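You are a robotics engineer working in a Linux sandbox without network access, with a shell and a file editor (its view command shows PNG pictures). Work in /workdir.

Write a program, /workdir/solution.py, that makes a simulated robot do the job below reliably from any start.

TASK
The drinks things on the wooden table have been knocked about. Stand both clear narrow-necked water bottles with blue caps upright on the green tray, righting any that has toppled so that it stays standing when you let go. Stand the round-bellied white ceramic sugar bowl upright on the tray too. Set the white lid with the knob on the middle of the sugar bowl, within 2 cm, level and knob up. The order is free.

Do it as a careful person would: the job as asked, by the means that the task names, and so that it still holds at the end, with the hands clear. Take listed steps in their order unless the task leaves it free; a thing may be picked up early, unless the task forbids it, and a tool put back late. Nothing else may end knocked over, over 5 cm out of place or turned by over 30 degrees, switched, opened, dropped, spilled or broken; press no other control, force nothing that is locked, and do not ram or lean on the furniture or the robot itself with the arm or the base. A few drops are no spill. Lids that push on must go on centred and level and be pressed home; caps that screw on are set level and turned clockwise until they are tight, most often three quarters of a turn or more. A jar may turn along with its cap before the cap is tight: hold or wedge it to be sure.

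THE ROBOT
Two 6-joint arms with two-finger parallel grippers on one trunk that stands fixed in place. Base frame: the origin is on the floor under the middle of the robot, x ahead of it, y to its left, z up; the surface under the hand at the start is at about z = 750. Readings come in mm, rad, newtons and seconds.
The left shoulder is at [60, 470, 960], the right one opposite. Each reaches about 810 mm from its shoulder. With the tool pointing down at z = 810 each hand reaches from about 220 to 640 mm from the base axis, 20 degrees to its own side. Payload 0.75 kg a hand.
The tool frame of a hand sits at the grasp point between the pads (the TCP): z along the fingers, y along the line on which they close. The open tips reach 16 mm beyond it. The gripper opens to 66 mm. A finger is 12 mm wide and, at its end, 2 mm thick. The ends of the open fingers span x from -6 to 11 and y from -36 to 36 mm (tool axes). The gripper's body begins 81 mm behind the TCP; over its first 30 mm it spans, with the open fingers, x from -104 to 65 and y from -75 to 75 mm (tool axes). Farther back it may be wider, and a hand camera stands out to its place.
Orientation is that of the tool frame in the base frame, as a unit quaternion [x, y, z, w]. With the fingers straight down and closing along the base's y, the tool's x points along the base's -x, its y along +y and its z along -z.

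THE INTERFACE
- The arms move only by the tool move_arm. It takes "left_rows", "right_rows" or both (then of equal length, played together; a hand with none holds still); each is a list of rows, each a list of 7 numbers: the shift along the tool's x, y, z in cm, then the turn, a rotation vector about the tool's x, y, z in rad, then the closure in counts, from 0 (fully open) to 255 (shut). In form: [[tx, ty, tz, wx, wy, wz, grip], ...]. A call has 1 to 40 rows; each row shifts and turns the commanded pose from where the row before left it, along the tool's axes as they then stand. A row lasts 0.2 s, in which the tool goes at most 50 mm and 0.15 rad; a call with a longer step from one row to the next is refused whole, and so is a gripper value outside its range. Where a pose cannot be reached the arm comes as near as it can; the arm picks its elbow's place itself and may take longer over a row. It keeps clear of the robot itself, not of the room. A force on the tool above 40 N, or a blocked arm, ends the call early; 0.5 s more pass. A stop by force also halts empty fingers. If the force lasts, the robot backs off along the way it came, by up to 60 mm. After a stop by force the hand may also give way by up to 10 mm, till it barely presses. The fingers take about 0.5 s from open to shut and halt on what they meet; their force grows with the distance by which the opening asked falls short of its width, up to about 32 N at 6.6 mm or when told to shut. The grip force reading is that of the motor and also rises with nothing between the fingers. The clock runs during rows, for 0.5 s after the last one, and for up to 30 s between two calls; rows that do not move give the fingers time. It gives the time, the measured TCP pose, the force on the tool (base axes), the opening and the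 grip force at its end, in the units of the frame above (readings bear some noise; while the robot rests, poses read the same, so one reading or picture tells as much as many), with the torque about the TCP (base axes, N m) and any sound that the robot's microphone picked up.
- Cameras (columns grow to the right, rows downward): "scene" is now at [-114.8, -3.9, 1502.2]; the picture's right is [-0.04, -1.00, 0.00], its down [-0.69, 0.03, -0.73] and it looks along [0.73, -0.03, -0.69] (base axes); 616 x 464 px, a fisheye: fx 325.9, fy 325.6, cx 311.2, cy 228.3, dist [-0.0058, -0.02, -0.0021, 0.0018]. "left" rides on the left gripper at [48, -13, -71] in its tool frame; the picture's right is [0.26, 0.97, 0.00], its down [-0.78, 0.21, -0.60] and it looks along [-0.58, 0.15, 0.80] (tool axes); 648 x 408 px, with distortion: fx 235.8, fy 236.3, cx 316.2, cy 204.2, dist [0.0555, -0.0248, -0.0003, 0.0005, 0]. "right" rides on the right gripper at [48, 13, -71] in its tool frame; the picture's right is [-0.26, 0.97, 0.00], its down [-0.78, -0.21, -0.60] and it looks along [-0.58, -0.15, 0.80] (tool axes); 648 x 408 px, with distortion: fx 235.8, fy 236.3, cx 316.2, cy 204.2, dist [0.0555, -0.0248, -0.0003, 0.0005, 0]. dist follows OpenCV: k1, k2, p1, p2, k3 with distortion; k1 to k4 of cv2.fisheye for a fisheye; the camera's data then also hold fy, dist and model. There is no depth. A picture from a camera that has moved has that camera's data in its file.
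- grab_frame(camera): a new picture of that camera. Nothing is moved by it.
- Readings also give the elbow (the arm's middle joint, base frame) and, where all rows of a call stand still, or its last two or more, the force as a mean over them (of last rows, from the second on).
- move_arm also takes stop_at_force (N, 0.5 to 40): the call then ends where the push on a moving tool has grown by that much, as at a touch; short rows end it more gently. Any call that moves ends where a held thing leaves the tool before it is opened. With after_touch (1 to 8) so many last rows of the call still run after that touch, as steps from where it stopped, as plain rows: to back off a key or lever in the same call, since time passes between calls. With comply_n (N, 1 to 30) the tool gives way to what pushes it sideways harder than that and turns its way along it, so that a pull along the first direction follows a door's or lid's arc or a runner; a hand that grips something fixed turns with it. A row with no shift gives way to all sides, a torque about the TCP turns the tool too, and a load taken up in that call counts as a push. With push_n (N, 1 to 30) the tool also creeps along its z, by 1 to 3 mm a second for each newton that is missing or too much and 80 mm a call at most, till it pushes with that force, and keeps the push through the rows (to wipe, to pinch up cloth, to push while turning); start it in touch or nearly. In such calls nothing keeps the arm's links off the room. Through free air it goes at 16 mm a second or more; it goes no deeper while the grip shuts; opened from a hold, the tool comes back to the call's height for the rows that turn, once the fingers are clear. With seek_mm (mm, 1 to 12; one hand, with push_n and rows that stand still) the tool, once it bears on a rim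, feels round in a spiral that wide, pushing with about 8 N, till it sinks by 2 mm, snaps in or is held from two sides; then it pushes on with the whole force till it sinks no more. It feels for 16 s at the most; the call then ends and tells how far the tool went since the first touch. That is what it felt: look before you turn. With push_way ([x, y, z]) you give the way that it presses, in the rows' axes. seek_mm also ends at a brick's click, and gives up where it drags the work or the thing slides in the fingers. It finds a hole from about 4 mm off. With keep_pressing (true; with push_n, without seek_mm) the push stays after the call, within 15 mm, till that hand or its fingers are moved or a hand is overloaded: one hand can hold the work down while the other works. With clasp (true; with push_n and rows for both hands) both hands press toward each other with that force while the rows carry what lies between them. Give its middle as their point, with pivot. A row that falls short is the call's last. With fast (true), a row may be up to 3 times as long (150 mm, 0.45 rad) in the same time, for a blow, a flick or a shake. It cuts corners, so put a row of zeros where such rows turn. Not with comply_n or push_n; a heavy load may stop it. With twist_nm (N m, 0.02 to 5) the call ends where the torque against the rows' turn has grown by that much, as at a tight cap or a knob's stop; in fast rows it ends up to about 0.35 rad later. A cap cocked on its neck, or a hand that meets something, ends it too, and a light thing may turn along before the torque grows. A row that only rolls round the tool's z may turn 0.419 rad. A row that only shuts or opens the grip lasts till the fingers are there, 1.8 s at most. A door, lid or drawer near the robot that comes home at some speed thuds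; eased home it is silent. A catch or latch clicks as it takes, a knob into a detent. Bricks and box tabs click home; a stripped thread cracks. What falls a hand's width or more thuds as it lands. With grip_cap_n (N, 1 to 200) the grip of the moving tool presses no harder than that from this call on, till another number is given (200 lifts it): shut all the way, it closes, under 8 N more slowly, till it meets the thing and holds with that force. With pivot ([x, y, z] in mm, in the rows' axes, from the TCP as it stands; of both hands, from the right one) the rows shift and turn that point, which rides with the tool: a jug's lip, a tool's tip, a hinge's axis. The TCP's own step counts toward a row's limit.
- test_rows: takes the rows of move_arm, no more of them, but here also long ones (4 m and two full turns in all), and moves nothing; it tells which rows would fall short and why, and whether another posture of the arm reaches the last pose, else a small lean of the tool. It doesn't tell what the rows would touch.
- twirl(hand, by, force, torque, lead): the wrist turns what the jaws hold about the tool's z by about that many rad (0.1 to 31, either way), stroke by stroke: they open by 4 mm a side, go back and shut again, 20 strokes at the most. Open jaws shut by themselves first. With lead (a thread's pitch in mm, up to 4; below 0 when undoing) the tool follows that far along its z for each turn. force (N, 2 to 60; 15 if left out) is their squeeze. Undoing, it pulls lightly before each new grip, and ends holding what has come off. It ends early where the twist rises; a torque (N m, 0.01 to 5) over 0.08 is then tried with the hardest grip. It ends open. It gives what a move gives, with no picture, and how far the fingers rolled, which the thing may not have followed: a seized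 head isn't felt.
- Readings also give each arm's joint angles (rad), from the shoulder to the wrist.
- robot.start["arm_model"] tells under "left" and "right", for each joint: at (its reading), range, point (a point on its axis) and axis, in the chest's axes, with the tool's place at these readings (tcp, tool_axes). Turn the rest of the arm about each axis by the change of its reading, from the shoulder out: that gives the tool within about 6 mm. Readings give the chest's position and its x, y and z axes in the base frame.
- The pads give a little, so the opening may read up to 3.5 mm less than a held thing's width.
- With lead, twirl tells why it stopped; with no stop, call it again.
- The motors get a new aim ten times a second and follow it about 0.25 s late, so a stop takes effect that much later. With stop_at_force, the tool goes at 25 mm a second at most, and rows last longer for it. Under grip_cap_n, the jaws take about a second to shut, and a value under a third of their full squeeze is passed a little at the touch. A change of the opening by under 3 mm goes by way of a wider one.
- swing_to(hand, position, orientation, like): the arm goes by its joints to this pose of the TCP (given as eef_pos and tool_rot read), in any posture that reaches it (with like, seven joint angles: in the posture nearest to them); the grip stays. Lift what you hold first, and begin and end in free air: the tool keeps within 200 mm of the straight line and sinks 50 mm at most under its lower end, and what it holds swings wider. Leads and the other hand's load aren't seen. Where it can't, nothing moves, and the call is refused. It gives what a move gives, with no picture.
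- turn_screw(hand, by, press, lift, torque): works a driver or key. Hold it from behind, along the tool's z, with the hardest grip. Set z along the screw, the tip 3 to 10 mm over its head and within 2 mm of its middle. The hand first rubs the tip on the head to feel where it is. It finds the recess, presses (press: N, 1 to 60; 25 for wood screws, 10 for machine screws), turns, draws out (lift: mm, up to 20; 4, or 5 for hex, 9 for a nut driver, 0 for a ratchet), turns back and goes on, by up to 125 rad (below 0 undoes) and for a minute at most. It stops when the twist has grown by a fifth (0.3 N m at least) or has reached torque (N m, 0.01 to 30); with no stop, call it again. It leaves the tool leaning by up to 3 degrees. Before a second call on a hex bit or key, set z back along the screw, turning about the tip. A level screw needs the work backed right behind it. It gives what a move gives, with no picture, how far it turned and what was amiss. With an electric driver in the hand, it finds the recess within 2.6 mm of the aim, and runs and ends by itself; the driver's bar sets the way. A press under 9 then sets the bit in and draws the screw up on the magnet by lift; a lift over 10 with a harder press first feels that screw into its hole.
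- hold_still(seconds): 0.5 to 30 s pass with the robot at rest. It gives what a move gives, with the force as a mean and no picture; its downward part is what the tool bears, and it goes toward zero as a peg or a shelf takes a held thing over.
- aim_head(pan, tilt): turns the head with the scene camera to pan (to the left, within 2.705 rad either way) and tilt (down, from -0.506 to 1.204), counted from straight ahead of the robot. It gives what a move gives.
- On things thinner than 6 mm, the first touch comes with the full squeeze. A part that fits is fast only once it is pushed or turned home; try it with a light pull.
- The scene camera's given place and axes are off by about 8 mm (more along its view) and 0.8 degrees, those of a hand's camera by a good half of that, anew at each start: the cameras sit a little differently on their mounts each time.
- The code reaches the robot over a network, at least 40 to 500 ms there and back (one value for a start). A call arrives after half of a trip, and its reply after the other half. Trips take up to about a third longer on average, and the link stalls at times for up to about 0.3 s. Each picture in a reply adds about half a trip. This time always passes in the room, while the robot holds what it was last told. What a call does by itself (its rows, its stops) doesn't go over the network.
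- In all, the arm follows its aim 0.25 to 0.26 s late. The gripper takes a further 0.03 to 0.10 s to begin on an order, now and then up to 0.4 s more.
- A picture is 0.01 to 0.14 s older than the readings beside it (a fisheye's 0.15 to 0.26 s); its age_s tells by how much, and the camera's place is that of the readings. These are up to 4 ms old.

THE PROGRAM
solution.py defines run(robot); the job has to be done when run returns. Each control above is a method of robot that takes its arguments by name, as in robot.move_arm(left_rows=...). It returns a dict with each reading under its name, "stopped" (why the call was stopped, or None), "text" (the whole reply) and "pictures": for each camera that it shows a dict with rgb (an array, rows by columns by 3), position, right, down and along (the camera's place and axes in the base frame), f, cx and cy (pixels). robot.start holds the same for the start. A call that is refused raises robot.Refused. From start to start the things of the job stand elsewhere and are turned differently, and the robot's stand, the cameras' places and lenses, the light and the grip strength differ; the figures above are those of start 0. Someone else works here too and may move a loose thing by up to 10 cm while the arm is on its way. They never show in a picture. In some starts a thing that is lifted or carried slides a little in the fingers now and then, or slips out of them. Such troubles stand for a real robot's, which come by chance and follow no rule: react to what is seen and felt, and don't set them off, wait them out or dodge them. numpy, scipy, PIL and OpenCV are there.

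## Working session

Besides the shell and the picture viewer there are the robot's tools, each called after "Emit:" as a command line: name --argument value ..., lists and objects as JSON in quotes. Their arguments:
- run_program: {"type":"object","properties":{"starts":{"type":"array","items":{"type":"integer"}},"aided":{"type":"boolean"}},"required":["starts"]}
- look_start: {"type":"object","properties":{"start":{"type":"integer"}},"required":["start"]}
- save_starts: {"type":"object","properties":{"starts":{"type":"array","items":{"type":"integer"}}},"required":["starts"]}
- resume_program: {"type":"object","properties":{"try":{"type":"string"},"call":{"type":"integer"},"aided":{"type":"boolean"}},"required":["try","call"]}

Start 0 reads:
clock: 0.0
left_eef_pos: [347.8, 293.6, 1063.8]
left_tool_rot: [0.001, 1.0, 0.003, -0.003]
left_wrist_force: [-0.3, 0.5, 0.1]
left_torque: [-0.01, 0.01, -0.03]
left_opening: 66.2
left_grasp_force: 0.0
left_joint angles: [0.55, -0.068, 0.0, 1.637, 0.0, 1.581, 0.548]
left_elbow: [92.7, 449.2, 1264.6]
right_eef_pos: [348.1, -62.8, 999.2]
right_tool_rot: [-0.001, 1.0, -0.006, -0.004]
right_wrist_force: [-0.6, 0.0, -0.6]
right_torque: [0.07, -0.03, 0.02]
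right_opening: 66.3
right_grasp_force: 0.1
right_joint angles: [0.955, 0.525, 0.0, 1.016, 0.0, 1.616, 0.953]
right_elbow: [177.3, -301.9, 1189.2]
chest position: [-0.0, -0.0, 959.9]
chest axes: [[1.0, 0.0, 0.0], [0.0, 1.0, 0.0], [0.0, 0.0, 1.0]]
head pan, tilt: [-0.042, 0.756]
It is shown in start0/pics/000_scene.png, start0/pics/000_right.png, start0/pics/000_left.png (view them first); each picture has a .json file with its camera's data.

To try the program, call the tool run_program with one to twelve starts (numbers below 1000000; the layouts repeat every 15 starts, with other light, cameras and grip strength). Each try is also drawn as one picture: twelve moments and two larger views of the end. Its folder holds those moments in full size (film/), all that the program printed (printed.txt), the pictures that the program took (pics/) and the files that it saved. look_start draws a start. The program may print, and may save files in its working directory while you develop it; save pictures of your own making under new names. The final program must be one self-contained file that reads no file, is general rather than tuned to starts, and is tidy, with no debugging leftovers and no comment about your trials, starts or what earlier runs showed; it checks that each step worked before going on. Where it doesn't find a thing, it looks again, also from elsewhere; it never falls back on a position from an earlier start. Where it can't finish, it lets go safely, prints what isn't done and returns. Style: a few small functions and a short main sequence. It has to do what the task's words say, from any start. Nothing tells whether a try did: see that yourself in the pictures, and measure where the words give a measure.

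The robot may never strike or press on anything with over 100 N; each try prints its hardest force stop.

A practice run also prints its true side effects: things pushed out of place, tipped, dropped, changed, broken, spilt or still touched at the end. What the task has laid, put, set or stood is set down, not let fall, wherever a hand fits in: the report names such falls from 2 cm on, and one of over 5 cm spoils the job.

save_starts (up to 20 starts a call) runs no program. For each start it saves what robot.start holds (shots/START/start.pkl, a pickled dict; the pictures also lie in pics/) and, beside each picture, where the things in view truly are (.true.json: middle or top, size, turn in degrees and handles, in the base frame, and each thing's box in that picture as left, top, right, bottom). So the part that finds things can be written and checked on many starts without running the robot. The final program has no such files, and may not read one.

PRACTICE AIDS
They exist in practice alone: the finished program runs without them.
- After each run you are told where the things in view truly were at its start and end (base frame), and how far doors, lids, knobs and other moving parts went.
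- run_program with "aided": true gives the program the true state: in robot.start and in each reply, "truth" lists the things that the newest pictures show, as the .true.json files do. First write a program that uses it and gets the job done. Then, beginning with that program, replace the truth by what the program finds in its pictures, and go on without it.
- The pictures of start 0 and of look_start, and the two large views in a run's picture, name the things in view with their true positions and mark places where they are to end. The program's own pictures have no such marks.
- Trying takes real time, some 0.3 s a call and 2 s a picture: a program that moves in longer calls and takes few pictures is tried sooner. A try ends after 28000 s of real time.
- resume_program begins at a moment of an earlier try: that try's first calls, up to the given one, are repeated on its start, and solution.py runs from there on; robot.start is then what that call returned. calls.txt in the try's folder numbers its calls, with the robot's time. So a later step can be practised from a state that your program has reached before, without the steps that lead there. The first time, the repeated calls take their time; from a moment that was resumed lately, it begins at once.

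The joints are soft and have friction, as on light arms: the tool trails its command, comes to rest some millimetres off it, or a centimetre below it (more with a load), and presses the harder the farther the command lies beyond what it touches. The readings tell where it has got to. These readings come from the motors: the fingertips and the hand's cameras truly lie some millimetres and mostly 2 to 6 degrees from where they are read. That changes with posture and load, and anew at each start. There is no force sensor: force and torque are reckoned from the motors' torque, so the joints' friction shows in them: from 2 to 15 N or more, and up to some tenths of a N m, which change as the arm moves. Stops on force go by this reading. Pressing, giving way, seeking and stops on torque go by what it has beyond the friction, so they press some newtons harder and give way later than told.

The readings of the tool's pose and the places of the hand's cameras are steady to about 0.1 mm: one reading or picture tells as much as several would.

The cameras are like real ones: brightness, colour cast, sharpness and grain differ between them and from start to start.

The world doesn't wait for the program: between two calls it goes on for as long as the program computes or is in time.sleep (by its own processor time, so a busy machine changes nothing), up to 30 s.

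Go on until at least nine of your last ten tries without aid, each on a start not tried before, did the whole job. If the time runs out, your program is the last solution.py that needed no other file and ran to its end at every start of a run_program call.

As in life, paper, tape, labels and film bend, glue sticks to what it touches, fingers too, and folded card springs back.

```bash
cd /workdir; ls -laR . | head -50; for f in start0/pics/*.json; do echo $f; cat $f; echo; done; nproc; free -g; python3 -V; pip list 2>/dev/null
```

```text
.:
total 16
drwxr-xr-x  4 agent agent 4096 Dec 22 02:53 .
drwxr-xr-x 22 root  root  4096 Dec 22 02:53 ..
drwxr-xr-x  2 agent agent 4096 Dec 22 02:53 pics
drwxr-xr-x  3 agent agent 4096 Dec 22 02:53 start0

./pics:
total 8
drwxr-xr-x 2 agent agent 4096 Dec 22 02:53 .
drwxr-xr-x 4 agent agent 4096 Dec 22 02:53 ..

./start0:
total 12
drwxr-xr-x 3 agent agent 4096 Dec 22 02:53 .
drwxr-xr-x 4 agent agent 4096 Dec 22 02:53 ..
drwxr-xr-x 2 agent agent 4096 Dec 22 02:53 pics

./start0/pics:
total 1088
drwxr-xr-x 2 agent agent   4096 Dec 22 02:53 .
drwxr-xr-x 3 agent agent   4096 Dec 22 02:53 ..
-rw-r--r-- 1 agent agent    275 Jan  1  1970 000_left.json
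-rw-r--r-- 1 agent agent 331042 Jan  1  1970 000_left.png
-rw-r--r-- 1 agent agent    275 Jan  1  1970 000_right.json
-rw-r--r-- 1 agent agent 347069 Jan  1  1970 000_right.png
-rw-r--r-- 1 agent agent    273 Jan  1  1970 000_scene.json
-rw-r--r-- 1 agent agent 411114 Jan  1  1970 000_scene.png
start0/pics/000_left.json
{"position": [301.3, 281.2, 1134.6], "right": [-0.2556, 0.9667, 0.0074], "down": [0.7798, 0.2017, 0.5926], "along": [0.5713, 0.1573, -0.8054], "f": 235.8, "cx": 316.2, "cy": 204.2, "fy": 236.3, "dist": [0.0555, -0.0248, -0.0003, 0.0005, 0], "model": "radial", "age_s": 0.024}
start0/pics/000_right.json
{"position": [300.4, -48.8, 1070.7], "right": [0.2546, 0.967, -0.013], "down": [0.7811, -0.1977, 0.5922], "along": [0.5701, -0.1609, -0.8057], "f": 235.8, "cx": 316.2, "cy": 204.2, "fy": 236.3, "dist": [0.0555, -0.0248, -0.0003, 0.0005, 0], "model": "radial", "age_s": 0.019}
start0/pics/000_scene.json
{"position": [-114.8, -3.9, 1502.2], "right": [-0.0421, -0.9991, 0.0], "down": [-0.6858, 0.0289, -0.7273], "along": [0.7266, -0.0306, -0.6864], "f": 325.9, "cx": 311.2, "cy": 228.3, "fy": 325.6, "dist": [-0.0058, -0.02, -0.0021, 0.0018], "model": "fisheye", "age_s": 0.238}
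2
               total        used        free      shared  buff/cache   available
Mem:               3           0           3           0           0           3
Swap:              0           0           0
Python 3.13.15
```

View /workdir/start0/pics/000_scene.png

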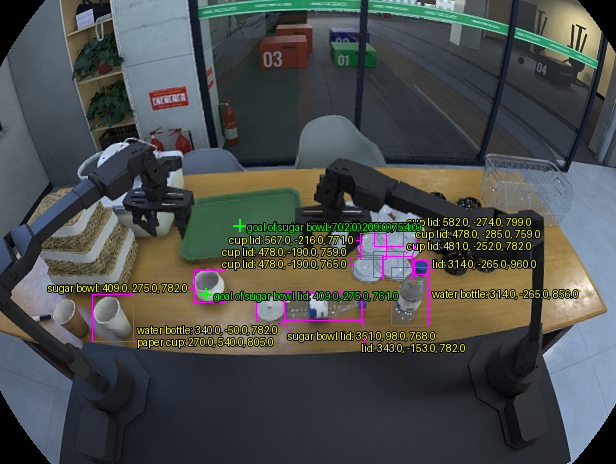

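View /workdir/start0/pics/000_right.png

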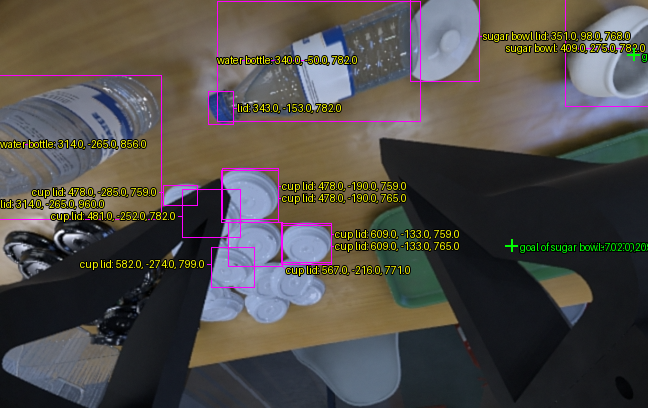

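View /workdir/start0/pics/000_left.png

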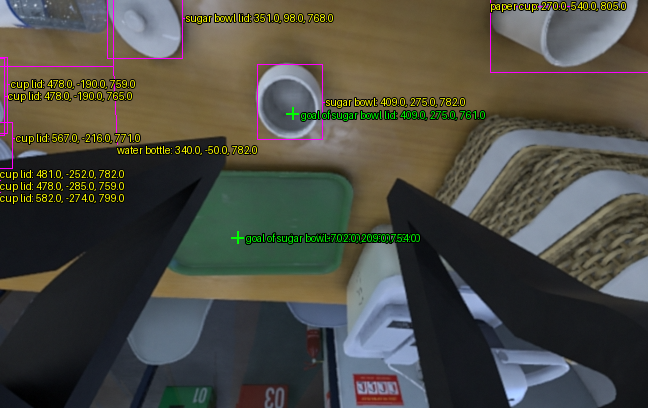

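Emit:
save_starts --starts '[0,1,2,3,4,5,6,7,8,9,10,11,12,13,14,15,16,17,18,19]'

```text
shots/0: start.pkl, pics/000_scene.true.json, pics/000_right.true.json, pics/000_left.true.json
shots/1: start.pkl, pics/000_scene.true.json, pics/000_right.true.json, pics/000_left.true.json
shots/2: start.pkl, pics/000_scene.true.json, pics/000_right.true.json, pics/000_left.true.json
shots/3: start.pkl, pics/000_scene.true.json, pics/000_right.true.json, pics/000_left.true.json
shots/4: start.pkl, pics/000_scene.true.json, pics/000_right.true.json, pics/000_left.true.json
shots/5: start.pkl, pics/000_scene.true.json, pics/000_right.true.json, pics/000_left.true.json
shots/6: start.pkl, pics/000_scene.true.json, pics/000_right.true.json, pics/000_left.true.json
shots/7: start.pkl, pics/000_scene.true.json, pics/000_right.true.json, pics/000_left.true.json
shots/8: start.pkl, pics/000_scene.true.json, pics/000_right.true.json, pics/000_left.true.json
shots/9: start.pkl, pics/000_scene.true.json, pics/000_right.true.json, pics/000_left.true.json
shots/10: start.pkl, pics/000_scene.true.json, pics/000_right.true.json, pics/000_left.true.json
shots/11: start.pkl, pics/000_scene.true.json, pics/000_right.true.json, pics/000_left.true.json
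shots/12: start.pkl, pics/000_scene.true.json, pics/000_right.true.json, pics/000_left.true.json
shots/13: start.pkl, pics/000_scene.true.json, pics/000_right.true.json, pics/000_left.true.json
shots/14: start.pkl, pics/000_scene.true.json, pics/000_right.true.json, pics/000_left.true.json
shots/15: start.pkl, pics/000_scene.true.json, pics/000_right.true.json, pics/000_left.true.json
shots/16: start.pkl, pics/000_scene.true.json, pics/000_right.true.json, pics/000_left.true.json
shots/17: start.pkl, pics/000_scene.true.json, pics/000_right.true.json, pics/000_left.true.json
shots/18: start.pkl, pics/000_scene.true.json, pics/000_right.true.json, pics/000_left.true.json
shots/19: start.pkl, pics/000_scene.true.json, pics/000_right.true.json, pics/000_left.true.json
```

```bash
cd /workdir; ls shots/0 shots/0/pics; cat shots/0/pics/000_scene.true.json; echo; python3 -c "
import pickle, numpy as np, cv2, scipy
print(np.__version__, cv2.__version__, scipy.__version__)
s=pickle.load(open('shots/0/start.pkl','rb'))
for k,v in s.items():
    if k=='pictures':
        for c,p in v.items(): print(c,{a:(b if a!='rgb' else b.shape) for a,b in p.items()})
    else: print(k,':',v)
"; python3 -c "import torch" ; python3 -c "import sklearn"; python3 -c "import matplotlib"; python3 -c "import mujoco"; which gcc g++ cc
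```

```text
shots/0:
pics
start.pkl

shots/0/pics:
000_left.json
000_left.png
000_left.true.json
000_right.json
000_right.png
000_right.true.json
000_scene.json
000_scene.png
000_scene.true.json
{"time_s": 0.0, "things": [{"name": "water bottle", "centre": [340.0, -50.0, 782.0], "size": [64.0, 64.0, 213.0], "yaw": 1.0, "tilt": 90, "foot_top_z": [740.0, 824.0], "box": [284, 292, 362, 320]}, {"name": "canteen tray", "top": [702.0, 209.0, 754.0], "size": [370.0, 260.0], "yaw": 96.0}, {"name": "water bottle", "centre": [314.0, -265.0, 856.0], "size": [64.0, 64.0, 213.0], "yaw": 145.0, "tilt": 0, "foot_top_z": [750.0, 963.0], "box": [391, 267, 428, 325]}, {"name": "sugar bowl", "centre": [409.0, 275.0, 782.0], "size": [89.0, 89.0, 65.0], "yaw": -71.0, "tilt": 0, "foot_top_z": [750.0, 815.0], "box": [194, 270, 225, 302]}, {"name": "sugar bowl lid", "centre": [351.0, 98.0, 768.0], "size": [78.0, 78.0, 36.0], "yaw": -90.0, "tilt": 0, "foot_top_z": [750.0, 786.0], "handles": [[351.0, 98.0, 782.0]], "box": [256, 296, 284, 321]}, {"name": "lid", "centre": [314.0, -265.0, 960.0], "size": [32.0, 32.0, 13.0], "yaw": 145.0, "tilt": 0, "foot_top_z": [953.0, 966.0], "box": [414, 260, 428, 274]}, {"name": "lid", "centre": [343.0, -153.0, 782.0], "size": [32.0, 32.0, 13.0], "yaw": 1.0, "tilt": 90, "foot_top_z": [761.0, 803.0], "box": [361, 296, 367, 309]}, {"name": "cup lid", "centre": [478.0, -190.0, 765.0], "size": [94.0, 93.0, 19.0], "yaw": -68.0, "tilt": 0, "foot_top_z": [755.0, 774.0], "box": [353, 255, 383, 281]}, {"name": "cup lid", "centre": [478.0, -190.0, 759.0], "size": [94.0, 93.0, 19.0], "yaw": 75.0, "tilt": 0, "foot_top_z": [750.0, 769.0], "box": [353, 257, 383, 281]}, {"name": "cup lid", "centre": [481.0, -252.0, 782.0], "size": [94.0, 93.0, 19.0], "yaw": -161.0, "tilt": 4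, "foot_top_z": [768.0, 795.0], "box": [373, 251, 403, 277]}, {"name": "cup lid", "centre": [567.0, -216.0, 771.0], "size": [94.0, 93.0, 19.0], "yaw": -166.0, "tilt": 15, "foot_top_z": [745.0, 797.0], "box": [360, 233, 386, 259]}, {"name": "cup lid", "centre": [478.0, -285.0, 759.0], "size": [94.0, 93.0, 19.0], "yaw": 123.0, "tilt": 0, "foot_top_z": [750.0, 769.0], "box": [382, 256, 412, 279]}, {"name": "cup lid", "centre": [609.0, -133.0, 765.0], "size": [94.0, 93.0, 19.0], "yaw": -143.0, "tilt": 0, "foot_top_z": [755.0, 774.0]}, {"name": "cup lid", "centre": [609.0, -133.0, 759.0], "size": [94.0, 93.0, 19.0], "yaw": 141.0, "tilt": 0, "foot_top_z": [750.0, 769.0]}, {"name": "paper cup", "centre": [270.0, 540.0, 805.0], "size": [83.0, 81.0, 110.0], "yaw": -110.0, "tilt": 0, "foot_top_z": [750.0, 860.0], "box": [92, 294, 133, 341]}, {"name": "cup lid", "centre": [582.0, -274.0, 799.0], "size": [94.0, 93.0, 19.0], "yaw": -157.0, "tilt": 1, "foot_top_z": [788.0, 809.0], "box": [374, 225, 403, 246]}]}
2.3.5 4.12.0 1.16.1
stopped : None
text : clock: 0.0
left_eef_pos: [347.8, 293.6, 1063.8]
left_tool_rot: [0.001, 1.0, 0.003, -0.003]
left_wrist_force: [-0.3, 0.5, 0.1]
left_torque: [-0.01, 0.01, -0.03]
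left_opening: 66.2
left_grasp_force: 0.0
left_joint angles: [0.55, -0.068, 0.0, 1.637, 0.0, 1.581, 0.548]
left_elbow: [92.7, 449.2, 1264.6]
right_eef_pos: [348.1, -62.8, 999.2]
right_tool_rot: [-0.001, 1.0, -0.006, -0.004]
right_wrist_force: [-0.6, 0.0, -0.6]
right_torque: [0.07, -0.03, 0.02]
right_opening: 66.3
right_grasp_force: 0.1
right_joint angles: [0.955, 0.525, 0.0, 1.016, 0.0, 1.616, 0.953]
right_elbow: [177.3, -301.9, 1189.2]
chest position: [-0.0, -0.0, 959.9]
chest axes: [[1.0, 0.0, 0.0], [0.0, 1.0, 0.0], [0.0, 0.0, 1.0]]
head pan, tilt: [-0.042, 0.756]
clock : 0.0
left_eef_pos : [347.8, 293.6, 1063.8]
left_tool_rot : [0.001, 1.0, 0.003, -0.003]
left_wrist_force : [-0.3, 0.5, 0.1]
left_torque : [-0.01, 0.01, -0.03]
left_opening : 66.2
left_grasp_force : 0.0
left_joint angles : [0.55, -0.068, 0.0, 1.637, 0.0, 1.581, 0.548]
left_elbow : [92.7, 449.2, 1264.6]
right_eef_pos : [348.1, -62.8, 999.2]
right_tool_rot : [-0.001, 1.0, -0.006, -0.004]
right_wrist_force : [-0.6, 0.0, -0.6]
right_torque : [0.07, -0.03, 0.02]
right_opening : 66.3
right_grasp_force : 0.1
right_joint angles : [0.955, 0.525, 0.0, 1.016, 0.0, 1.616, 0.953]
right_elbow : [177.3, -301.9, 1189.2]
chest position : [-0.0, -0.0, 959.9]
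chest axes : [[1.0, 0.0, 0.0], [0.0, 1.0, 0.0], [0.0, 0.0, 1.0]]
head pan, tilt : [-0.042, 0.756]
scene {'position': array([-114.8,   -3.9, 1502.2]), 'right': array([-0.0421, -0.9991,  0.    ]), 'down': array([-0.6858,  0.0289, -0.7273]), 'along': array([ 0.7266, -0.0306, -0.6864]), 'f': 325.9, 'cx': 311.2, 'cy': 228.3, 'fy': 325.6, 'dist': array([-0.0058, -0.02  , -0.0021,  0.0018]), 'model': 'fisheye', 'age_s': 0.238, 'rgb': (464, 616, 3)}
right {'position': array([ 300.4,  -48.8, 1070.7]), 'right': array([ 0.2546,  0.967 , -0.013 ]), 'down': array([ 0.7811, -0.1977,  0.5922]), 'along': array([ 0.5701, -0.1609, -0.8057]), 'f': 235.8, 'cx': 316.2, 'cy': 204.2, 'fy': 236.3, 'dist': array([ 0.0555, -0.0248, -0.0003,  0.0005,  0.    ]), 'model': 'radial', 'age_s': 0.019, 'rgb': (408, 648, 3)}
left {'position': array([ 301.3,  281.2, 1134.6]), 'right': array([-0.2556,  0.9667,  0.0074]), 'down': array([0.7798, 0.2017, 0.5926]), 'along': array([ 0.5713,  0.1573, -0.8054]), 'f': 235.8, 'cx': 316.2, 'cy': 204.2, 'fy': 236.3, 'dist': array([ 0.0555, -0.0248, -0.0003,  0.0005,  0.    ]), 'model': 'radial', 'age_s': 0.024, 'rgb': (408, 648, 3)}
arm_model : {'left': {'at': [0.54978, -0.0672, 0.0, 1.63729, 0.00017, 1.5804, 0.54803], 'range': [[-3.05433, 3.05433], [-1.81514, 1.22173], [0.0, 0.0], [0.03491, 3.10669], [-3.05433, 3.05433], [-1.8326, 2.19911], [-3.05433, 3.05433]], 'point': [[60.0, 470.0, -48.0], [60.0, 470.0, 0.0], [60.0, 470.0, 0.0], [93.5, 449.5, 303.3], [264.0, 345.0, 303.5], [349.3, 292.7, 303.5], [348.5, 293.2, 198.8]], 'axis': [[0.0, 0.0, -1.0], [0.5225, 0.8526, 0.0], [0.0, 0.0, 0.0], [0.5225, 0.8526, 0.0], [-0.8526, 0.5225, -0.0007], [0.5225, 0.8526, -0.0002], [0.0077, -0.0045, 1.0]], 'slides': [False, False, False, False, False, False, False], 'tcp': [347.8, 293.6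, 103.8], 'tool_axes': [[-1.0, 0.001, 0.0069], [0.001, 1.0, 0.0045], [-0.0069, 0.0045, -1.0]]}, 'right': {'at': [0.9547, 0.52517, 0.0, 1.01526, 0.0007, 1.61687, 0.95278], 'range': [[-3.05433, 3.05433], [-1.81514, 1.22173], [0.0, 0.0], [0.03491, 3.10669], [-3.05433, 3.05433], [-1.8326, 2.19911], [-3.05433, 3.05433]], 'point': [[60.0, -470.0, -48.1], [60.0, -470.0, 0.0], [60.0, -470.0, 0.0], [176.7, -305.2, 229.7], [292.2, -142.0, 235.8], [350.0, -60.5, 238.8], [349.0, -61.8, 134.1]], 'axis': [[0.0, 0.0, 1.0], [-0.8161, 0.5779, 0.0], [0.0, 0.0, 0.0], [-0.8161, 0.5779, 0.0], [0.5776, 0.8157, 0.0303], [-0.8161, 0.5779, 0.0007], [-0.0097, -0.0124, -0.9999]], 'slides': [False, False, False, False, False, False, False], 'tcp': [348.1, -63.0, 39.1], 'tool_axes': [[-1.0, -0.001, 0.0089], [-0.0011, 0.9999, -0.0124], [-0.0089, -0.0124, -0.9999]]}}Traceback (most recent call last):
  File "<string>", line 1, in <module>
    import torch
ModuleNotFoundError: No module named 'torch'
Traceback (most recent call last):
  File "<string>", line 1, in <module>
    import sklearn
ModuleNotFoundError: No module named 'sklearn'
Traceback (most recent call last):
  File "<string>", line 1, in <module>
    import matplotlib
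ModuleNotFoundError: No module named 'matplotlib'
which: no gcc in (/usr/local/sbin:/usr/local/bin:/usr/sbin:/usr/bin:/sbin:/bin)
which: no g++ in (/usr/local/sbin:/usr/local/bin:/usr/sbin:/usr/bin:/sbin:/bin)
which: no cc in (/usr/local/sbin:/usr/local/bin:/usr/sbin:/usr/bin:/sbin:/bin)
```

```bash
cd /workdir; mkdir -p v; python3 -c "
import cv2, numpy as np
for k in range(0,20,4):
    ims=[]
    for s in range(k,k+4):
        im=cv2.imread(f'shots/{s}/pics/000_scene.png')[120:400]
        im=cv2.resize(im,None,fx=1.6,fy=1.6,interpolation=cv2.INTER_CUBIC)
        cv2.putText(im,str(s),(10,30),0,1,(0,255,255),2)
        ims.append(im)
    cv2.imwrite(f'v/m{k}.png',np.vstack([np.hstack(ims[:2]),np.hstack(ims[2:])]))
"
```

```text
(no output)
```

View /workdir/v/m0.png

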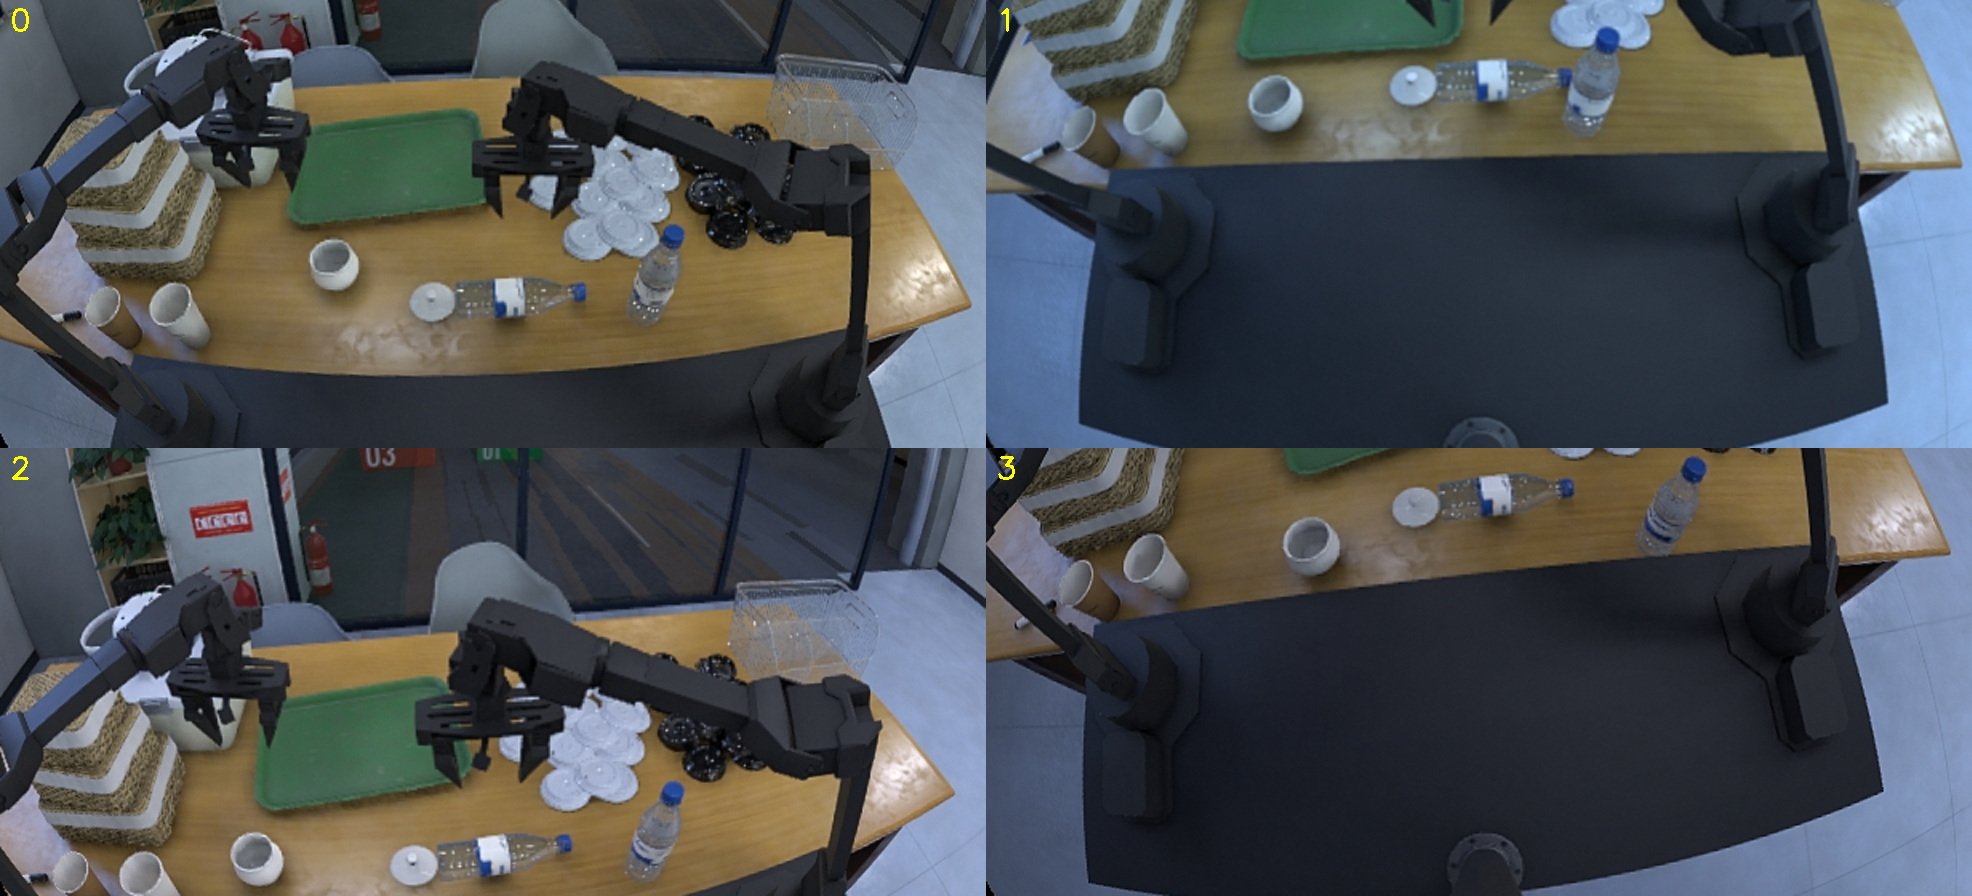

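View /workdir/v/m4.png

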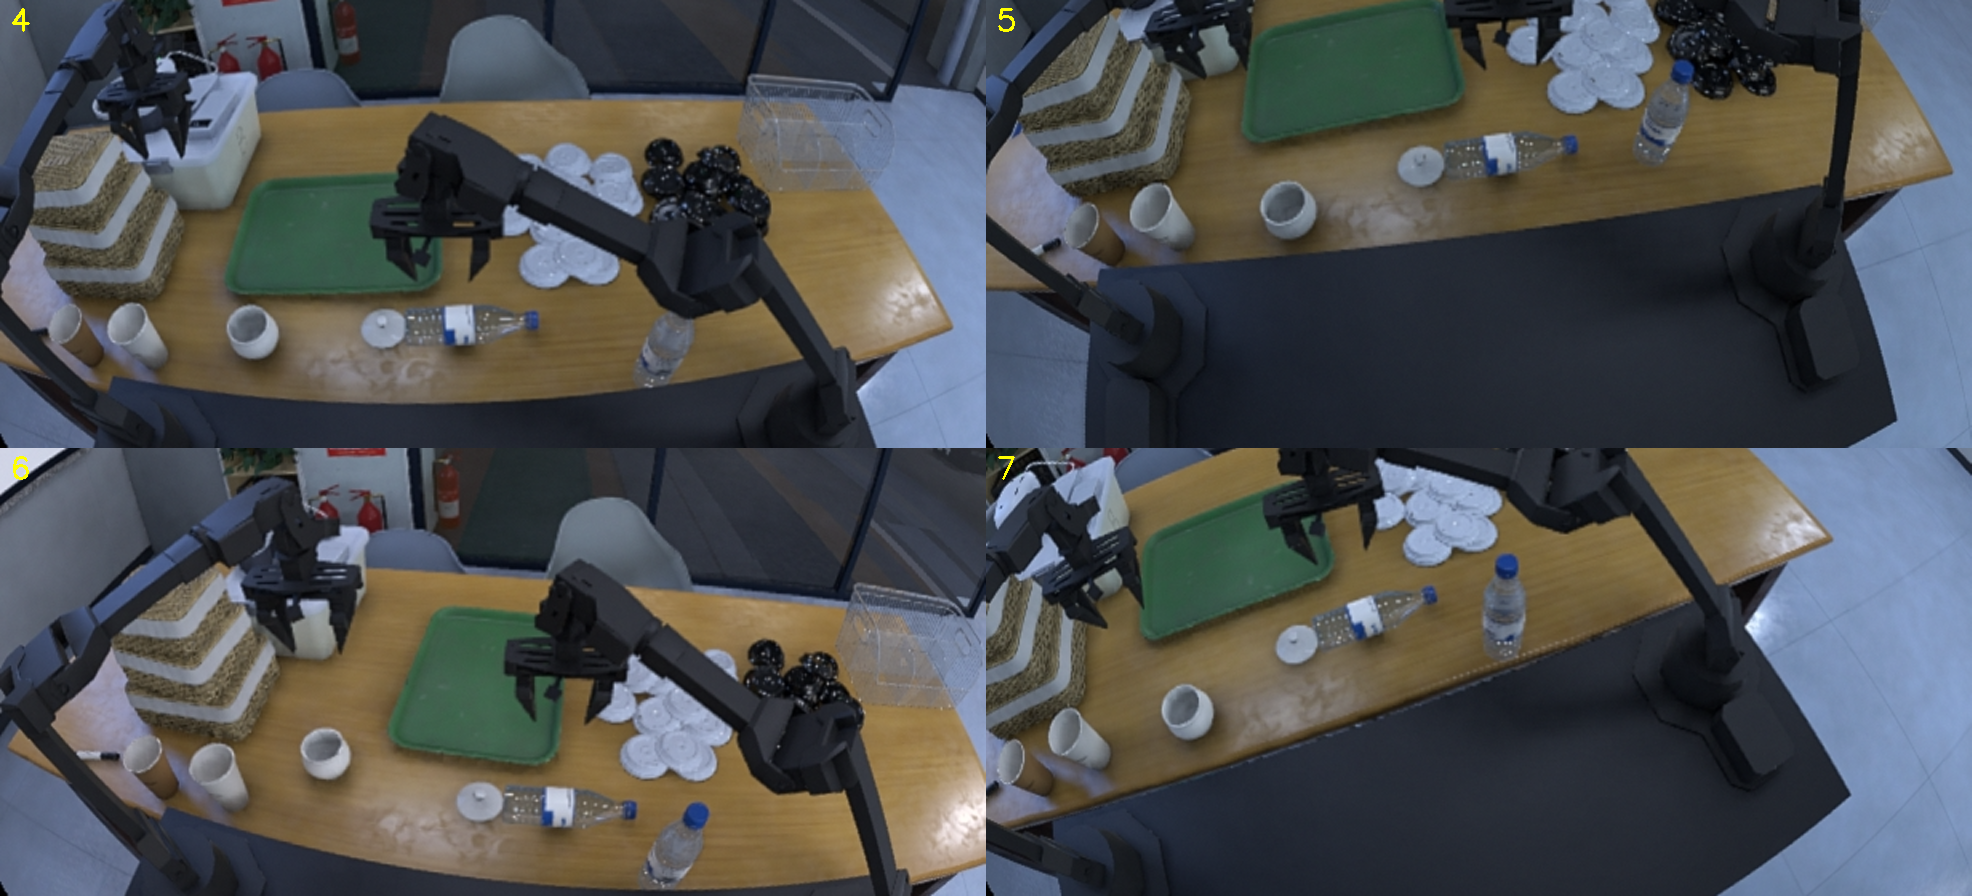

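View /workdir/v/m8.png

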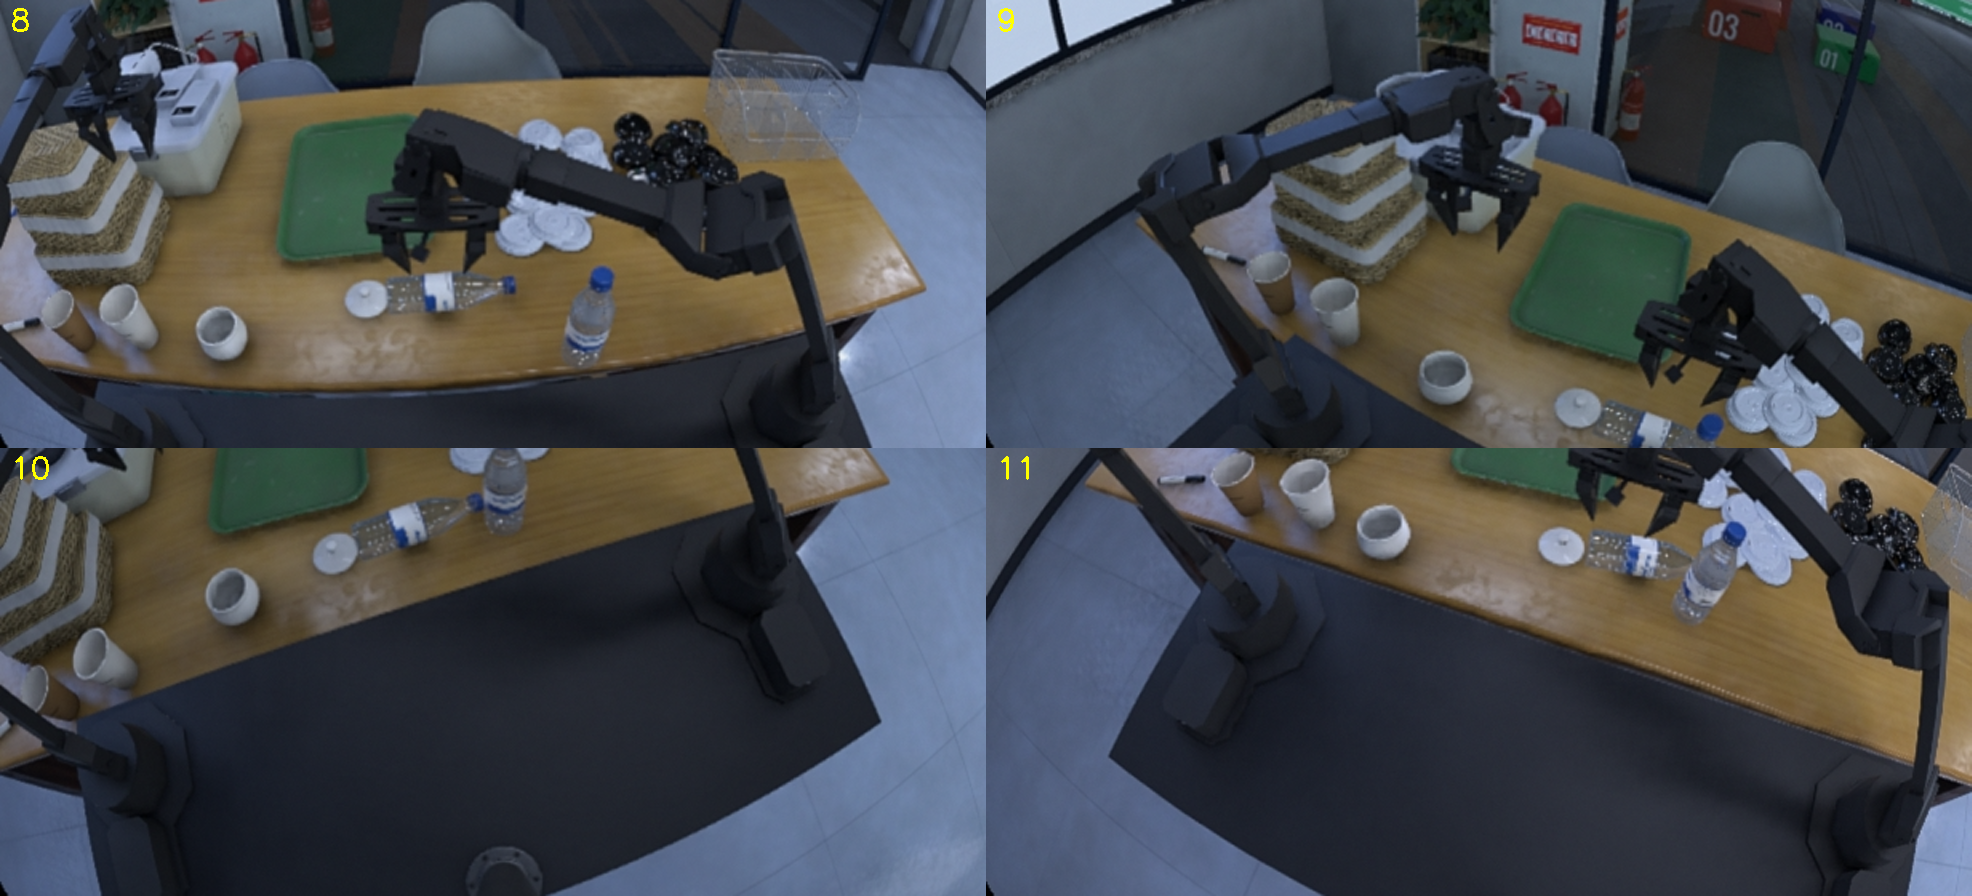

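View /workdir/v/m12.png

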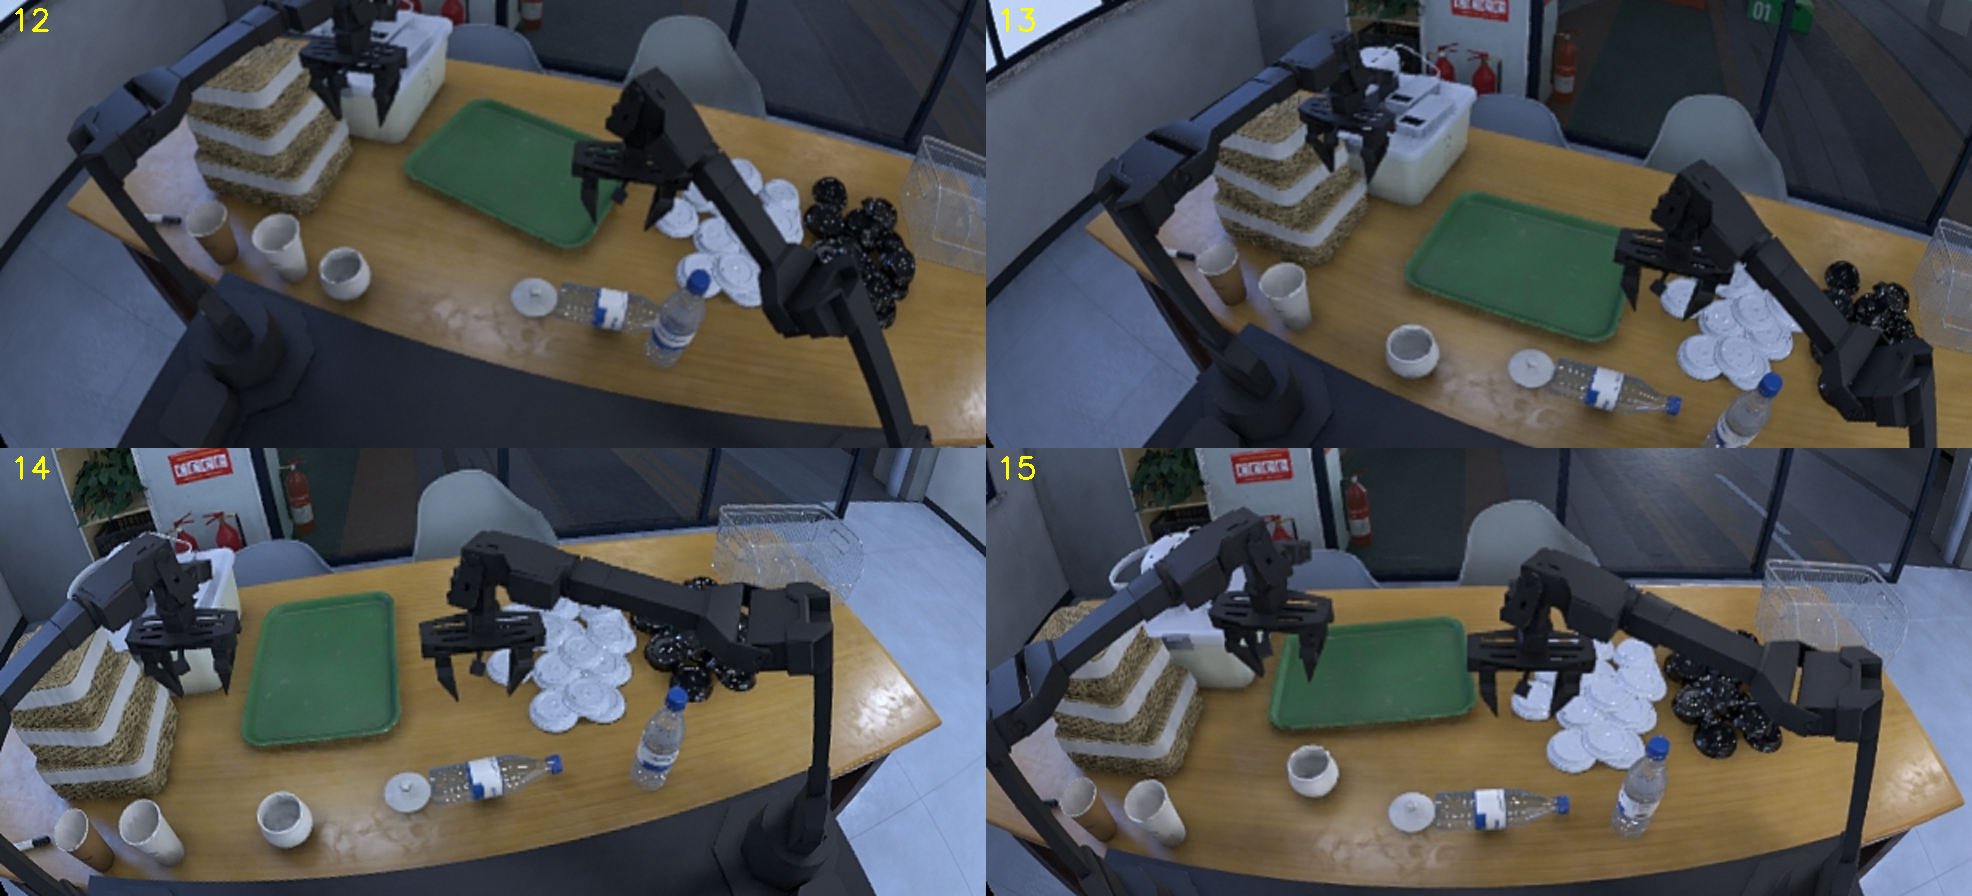

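```bash
cd /workdir; python3 -c "
import json,pickle
for s in range(20):
    seen=[]
    st=pickle.load(open(f'shots/{s}/start.pkl','rb'))
    print('==',s,st['left_eef_pos'],st['right_eef_pos'],st['pictures']['scene']['position'],st['head pan, tilt'])
    for c in ['scene','left','right']:
        for t in json.load(open(f'shots/{s}/pics/000_{c}.true.json'))['things']:
            k=(t['name'],t.get('centre',t.get('top')))
            if k in seen or t['name'] in('cup lid',): continue
            seen.append(k)
            if s<15 and t['name']!='lid' or t['name']=='canteen tray': print('  ',t['name'][:14],[int(x) for x in k[1]],[int(x) for x in t['size']],t['yaw'],t.get('tilt'))
"
```

```text
== 0 [347.8, 293.6, 1063.8] [348.1, -62.8, 999.2] [-114.8   -3.9 1502.2] [-0.042, 0.756]
   water bottle [340, -50, 782] [64, 64, 213] 1.0 90
   canteen tray [702, 209, 754] [370, 260] 96.0 None
   water bottle [314, -265, 856] [64, 64, 213] 145.0 0
   sugar bowl [409, 275, 782] [89, 89, 65] -71.0 0
   sugar bowl lid [351, 98, 768] [78, 78, 36] -90.0 0
   paper cup [270, 540, 805] [83, 81, 110] -110.0 0
== 1 [372.8, 433.0, 1087.4] [288.9, 12.7, 998.0] [-142.9   -1.8 1473.7] [-0.028, 1.147]
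   water bottle [340, -50, 782] [64, 64, 213] 1.0 90
   canteen tray [582, 230, 754] [370, 260] 90.0 None
   water bottle [281, -176, 856] [64, 64, 213] 42.0 0
   sugar bowl [308, 323, 782] [89, 89, 65] 153.0 0
   sugar bowl lid [351, 98, 768] [78, 78, 36] -90.0 0
   paper cup [270, 540, 805] [83, 81, 110] -110.0 0
   small basket l [500, 746, 1036] [240, 170, 8] -88.0 0Traceback (most recent call last):
  File "<string>", line 12, in <module>
    if s<15 and t['name']!='lid' or t['name']=='canteen tray': print('  ',t['name'][:14],[int(x) for x in k[1]],[int(x) for x in t['size']],t['yaw'],t.get('tilt'))
                                                                                                                                 ~^^^^^^^^
KeyError: 'size'
```

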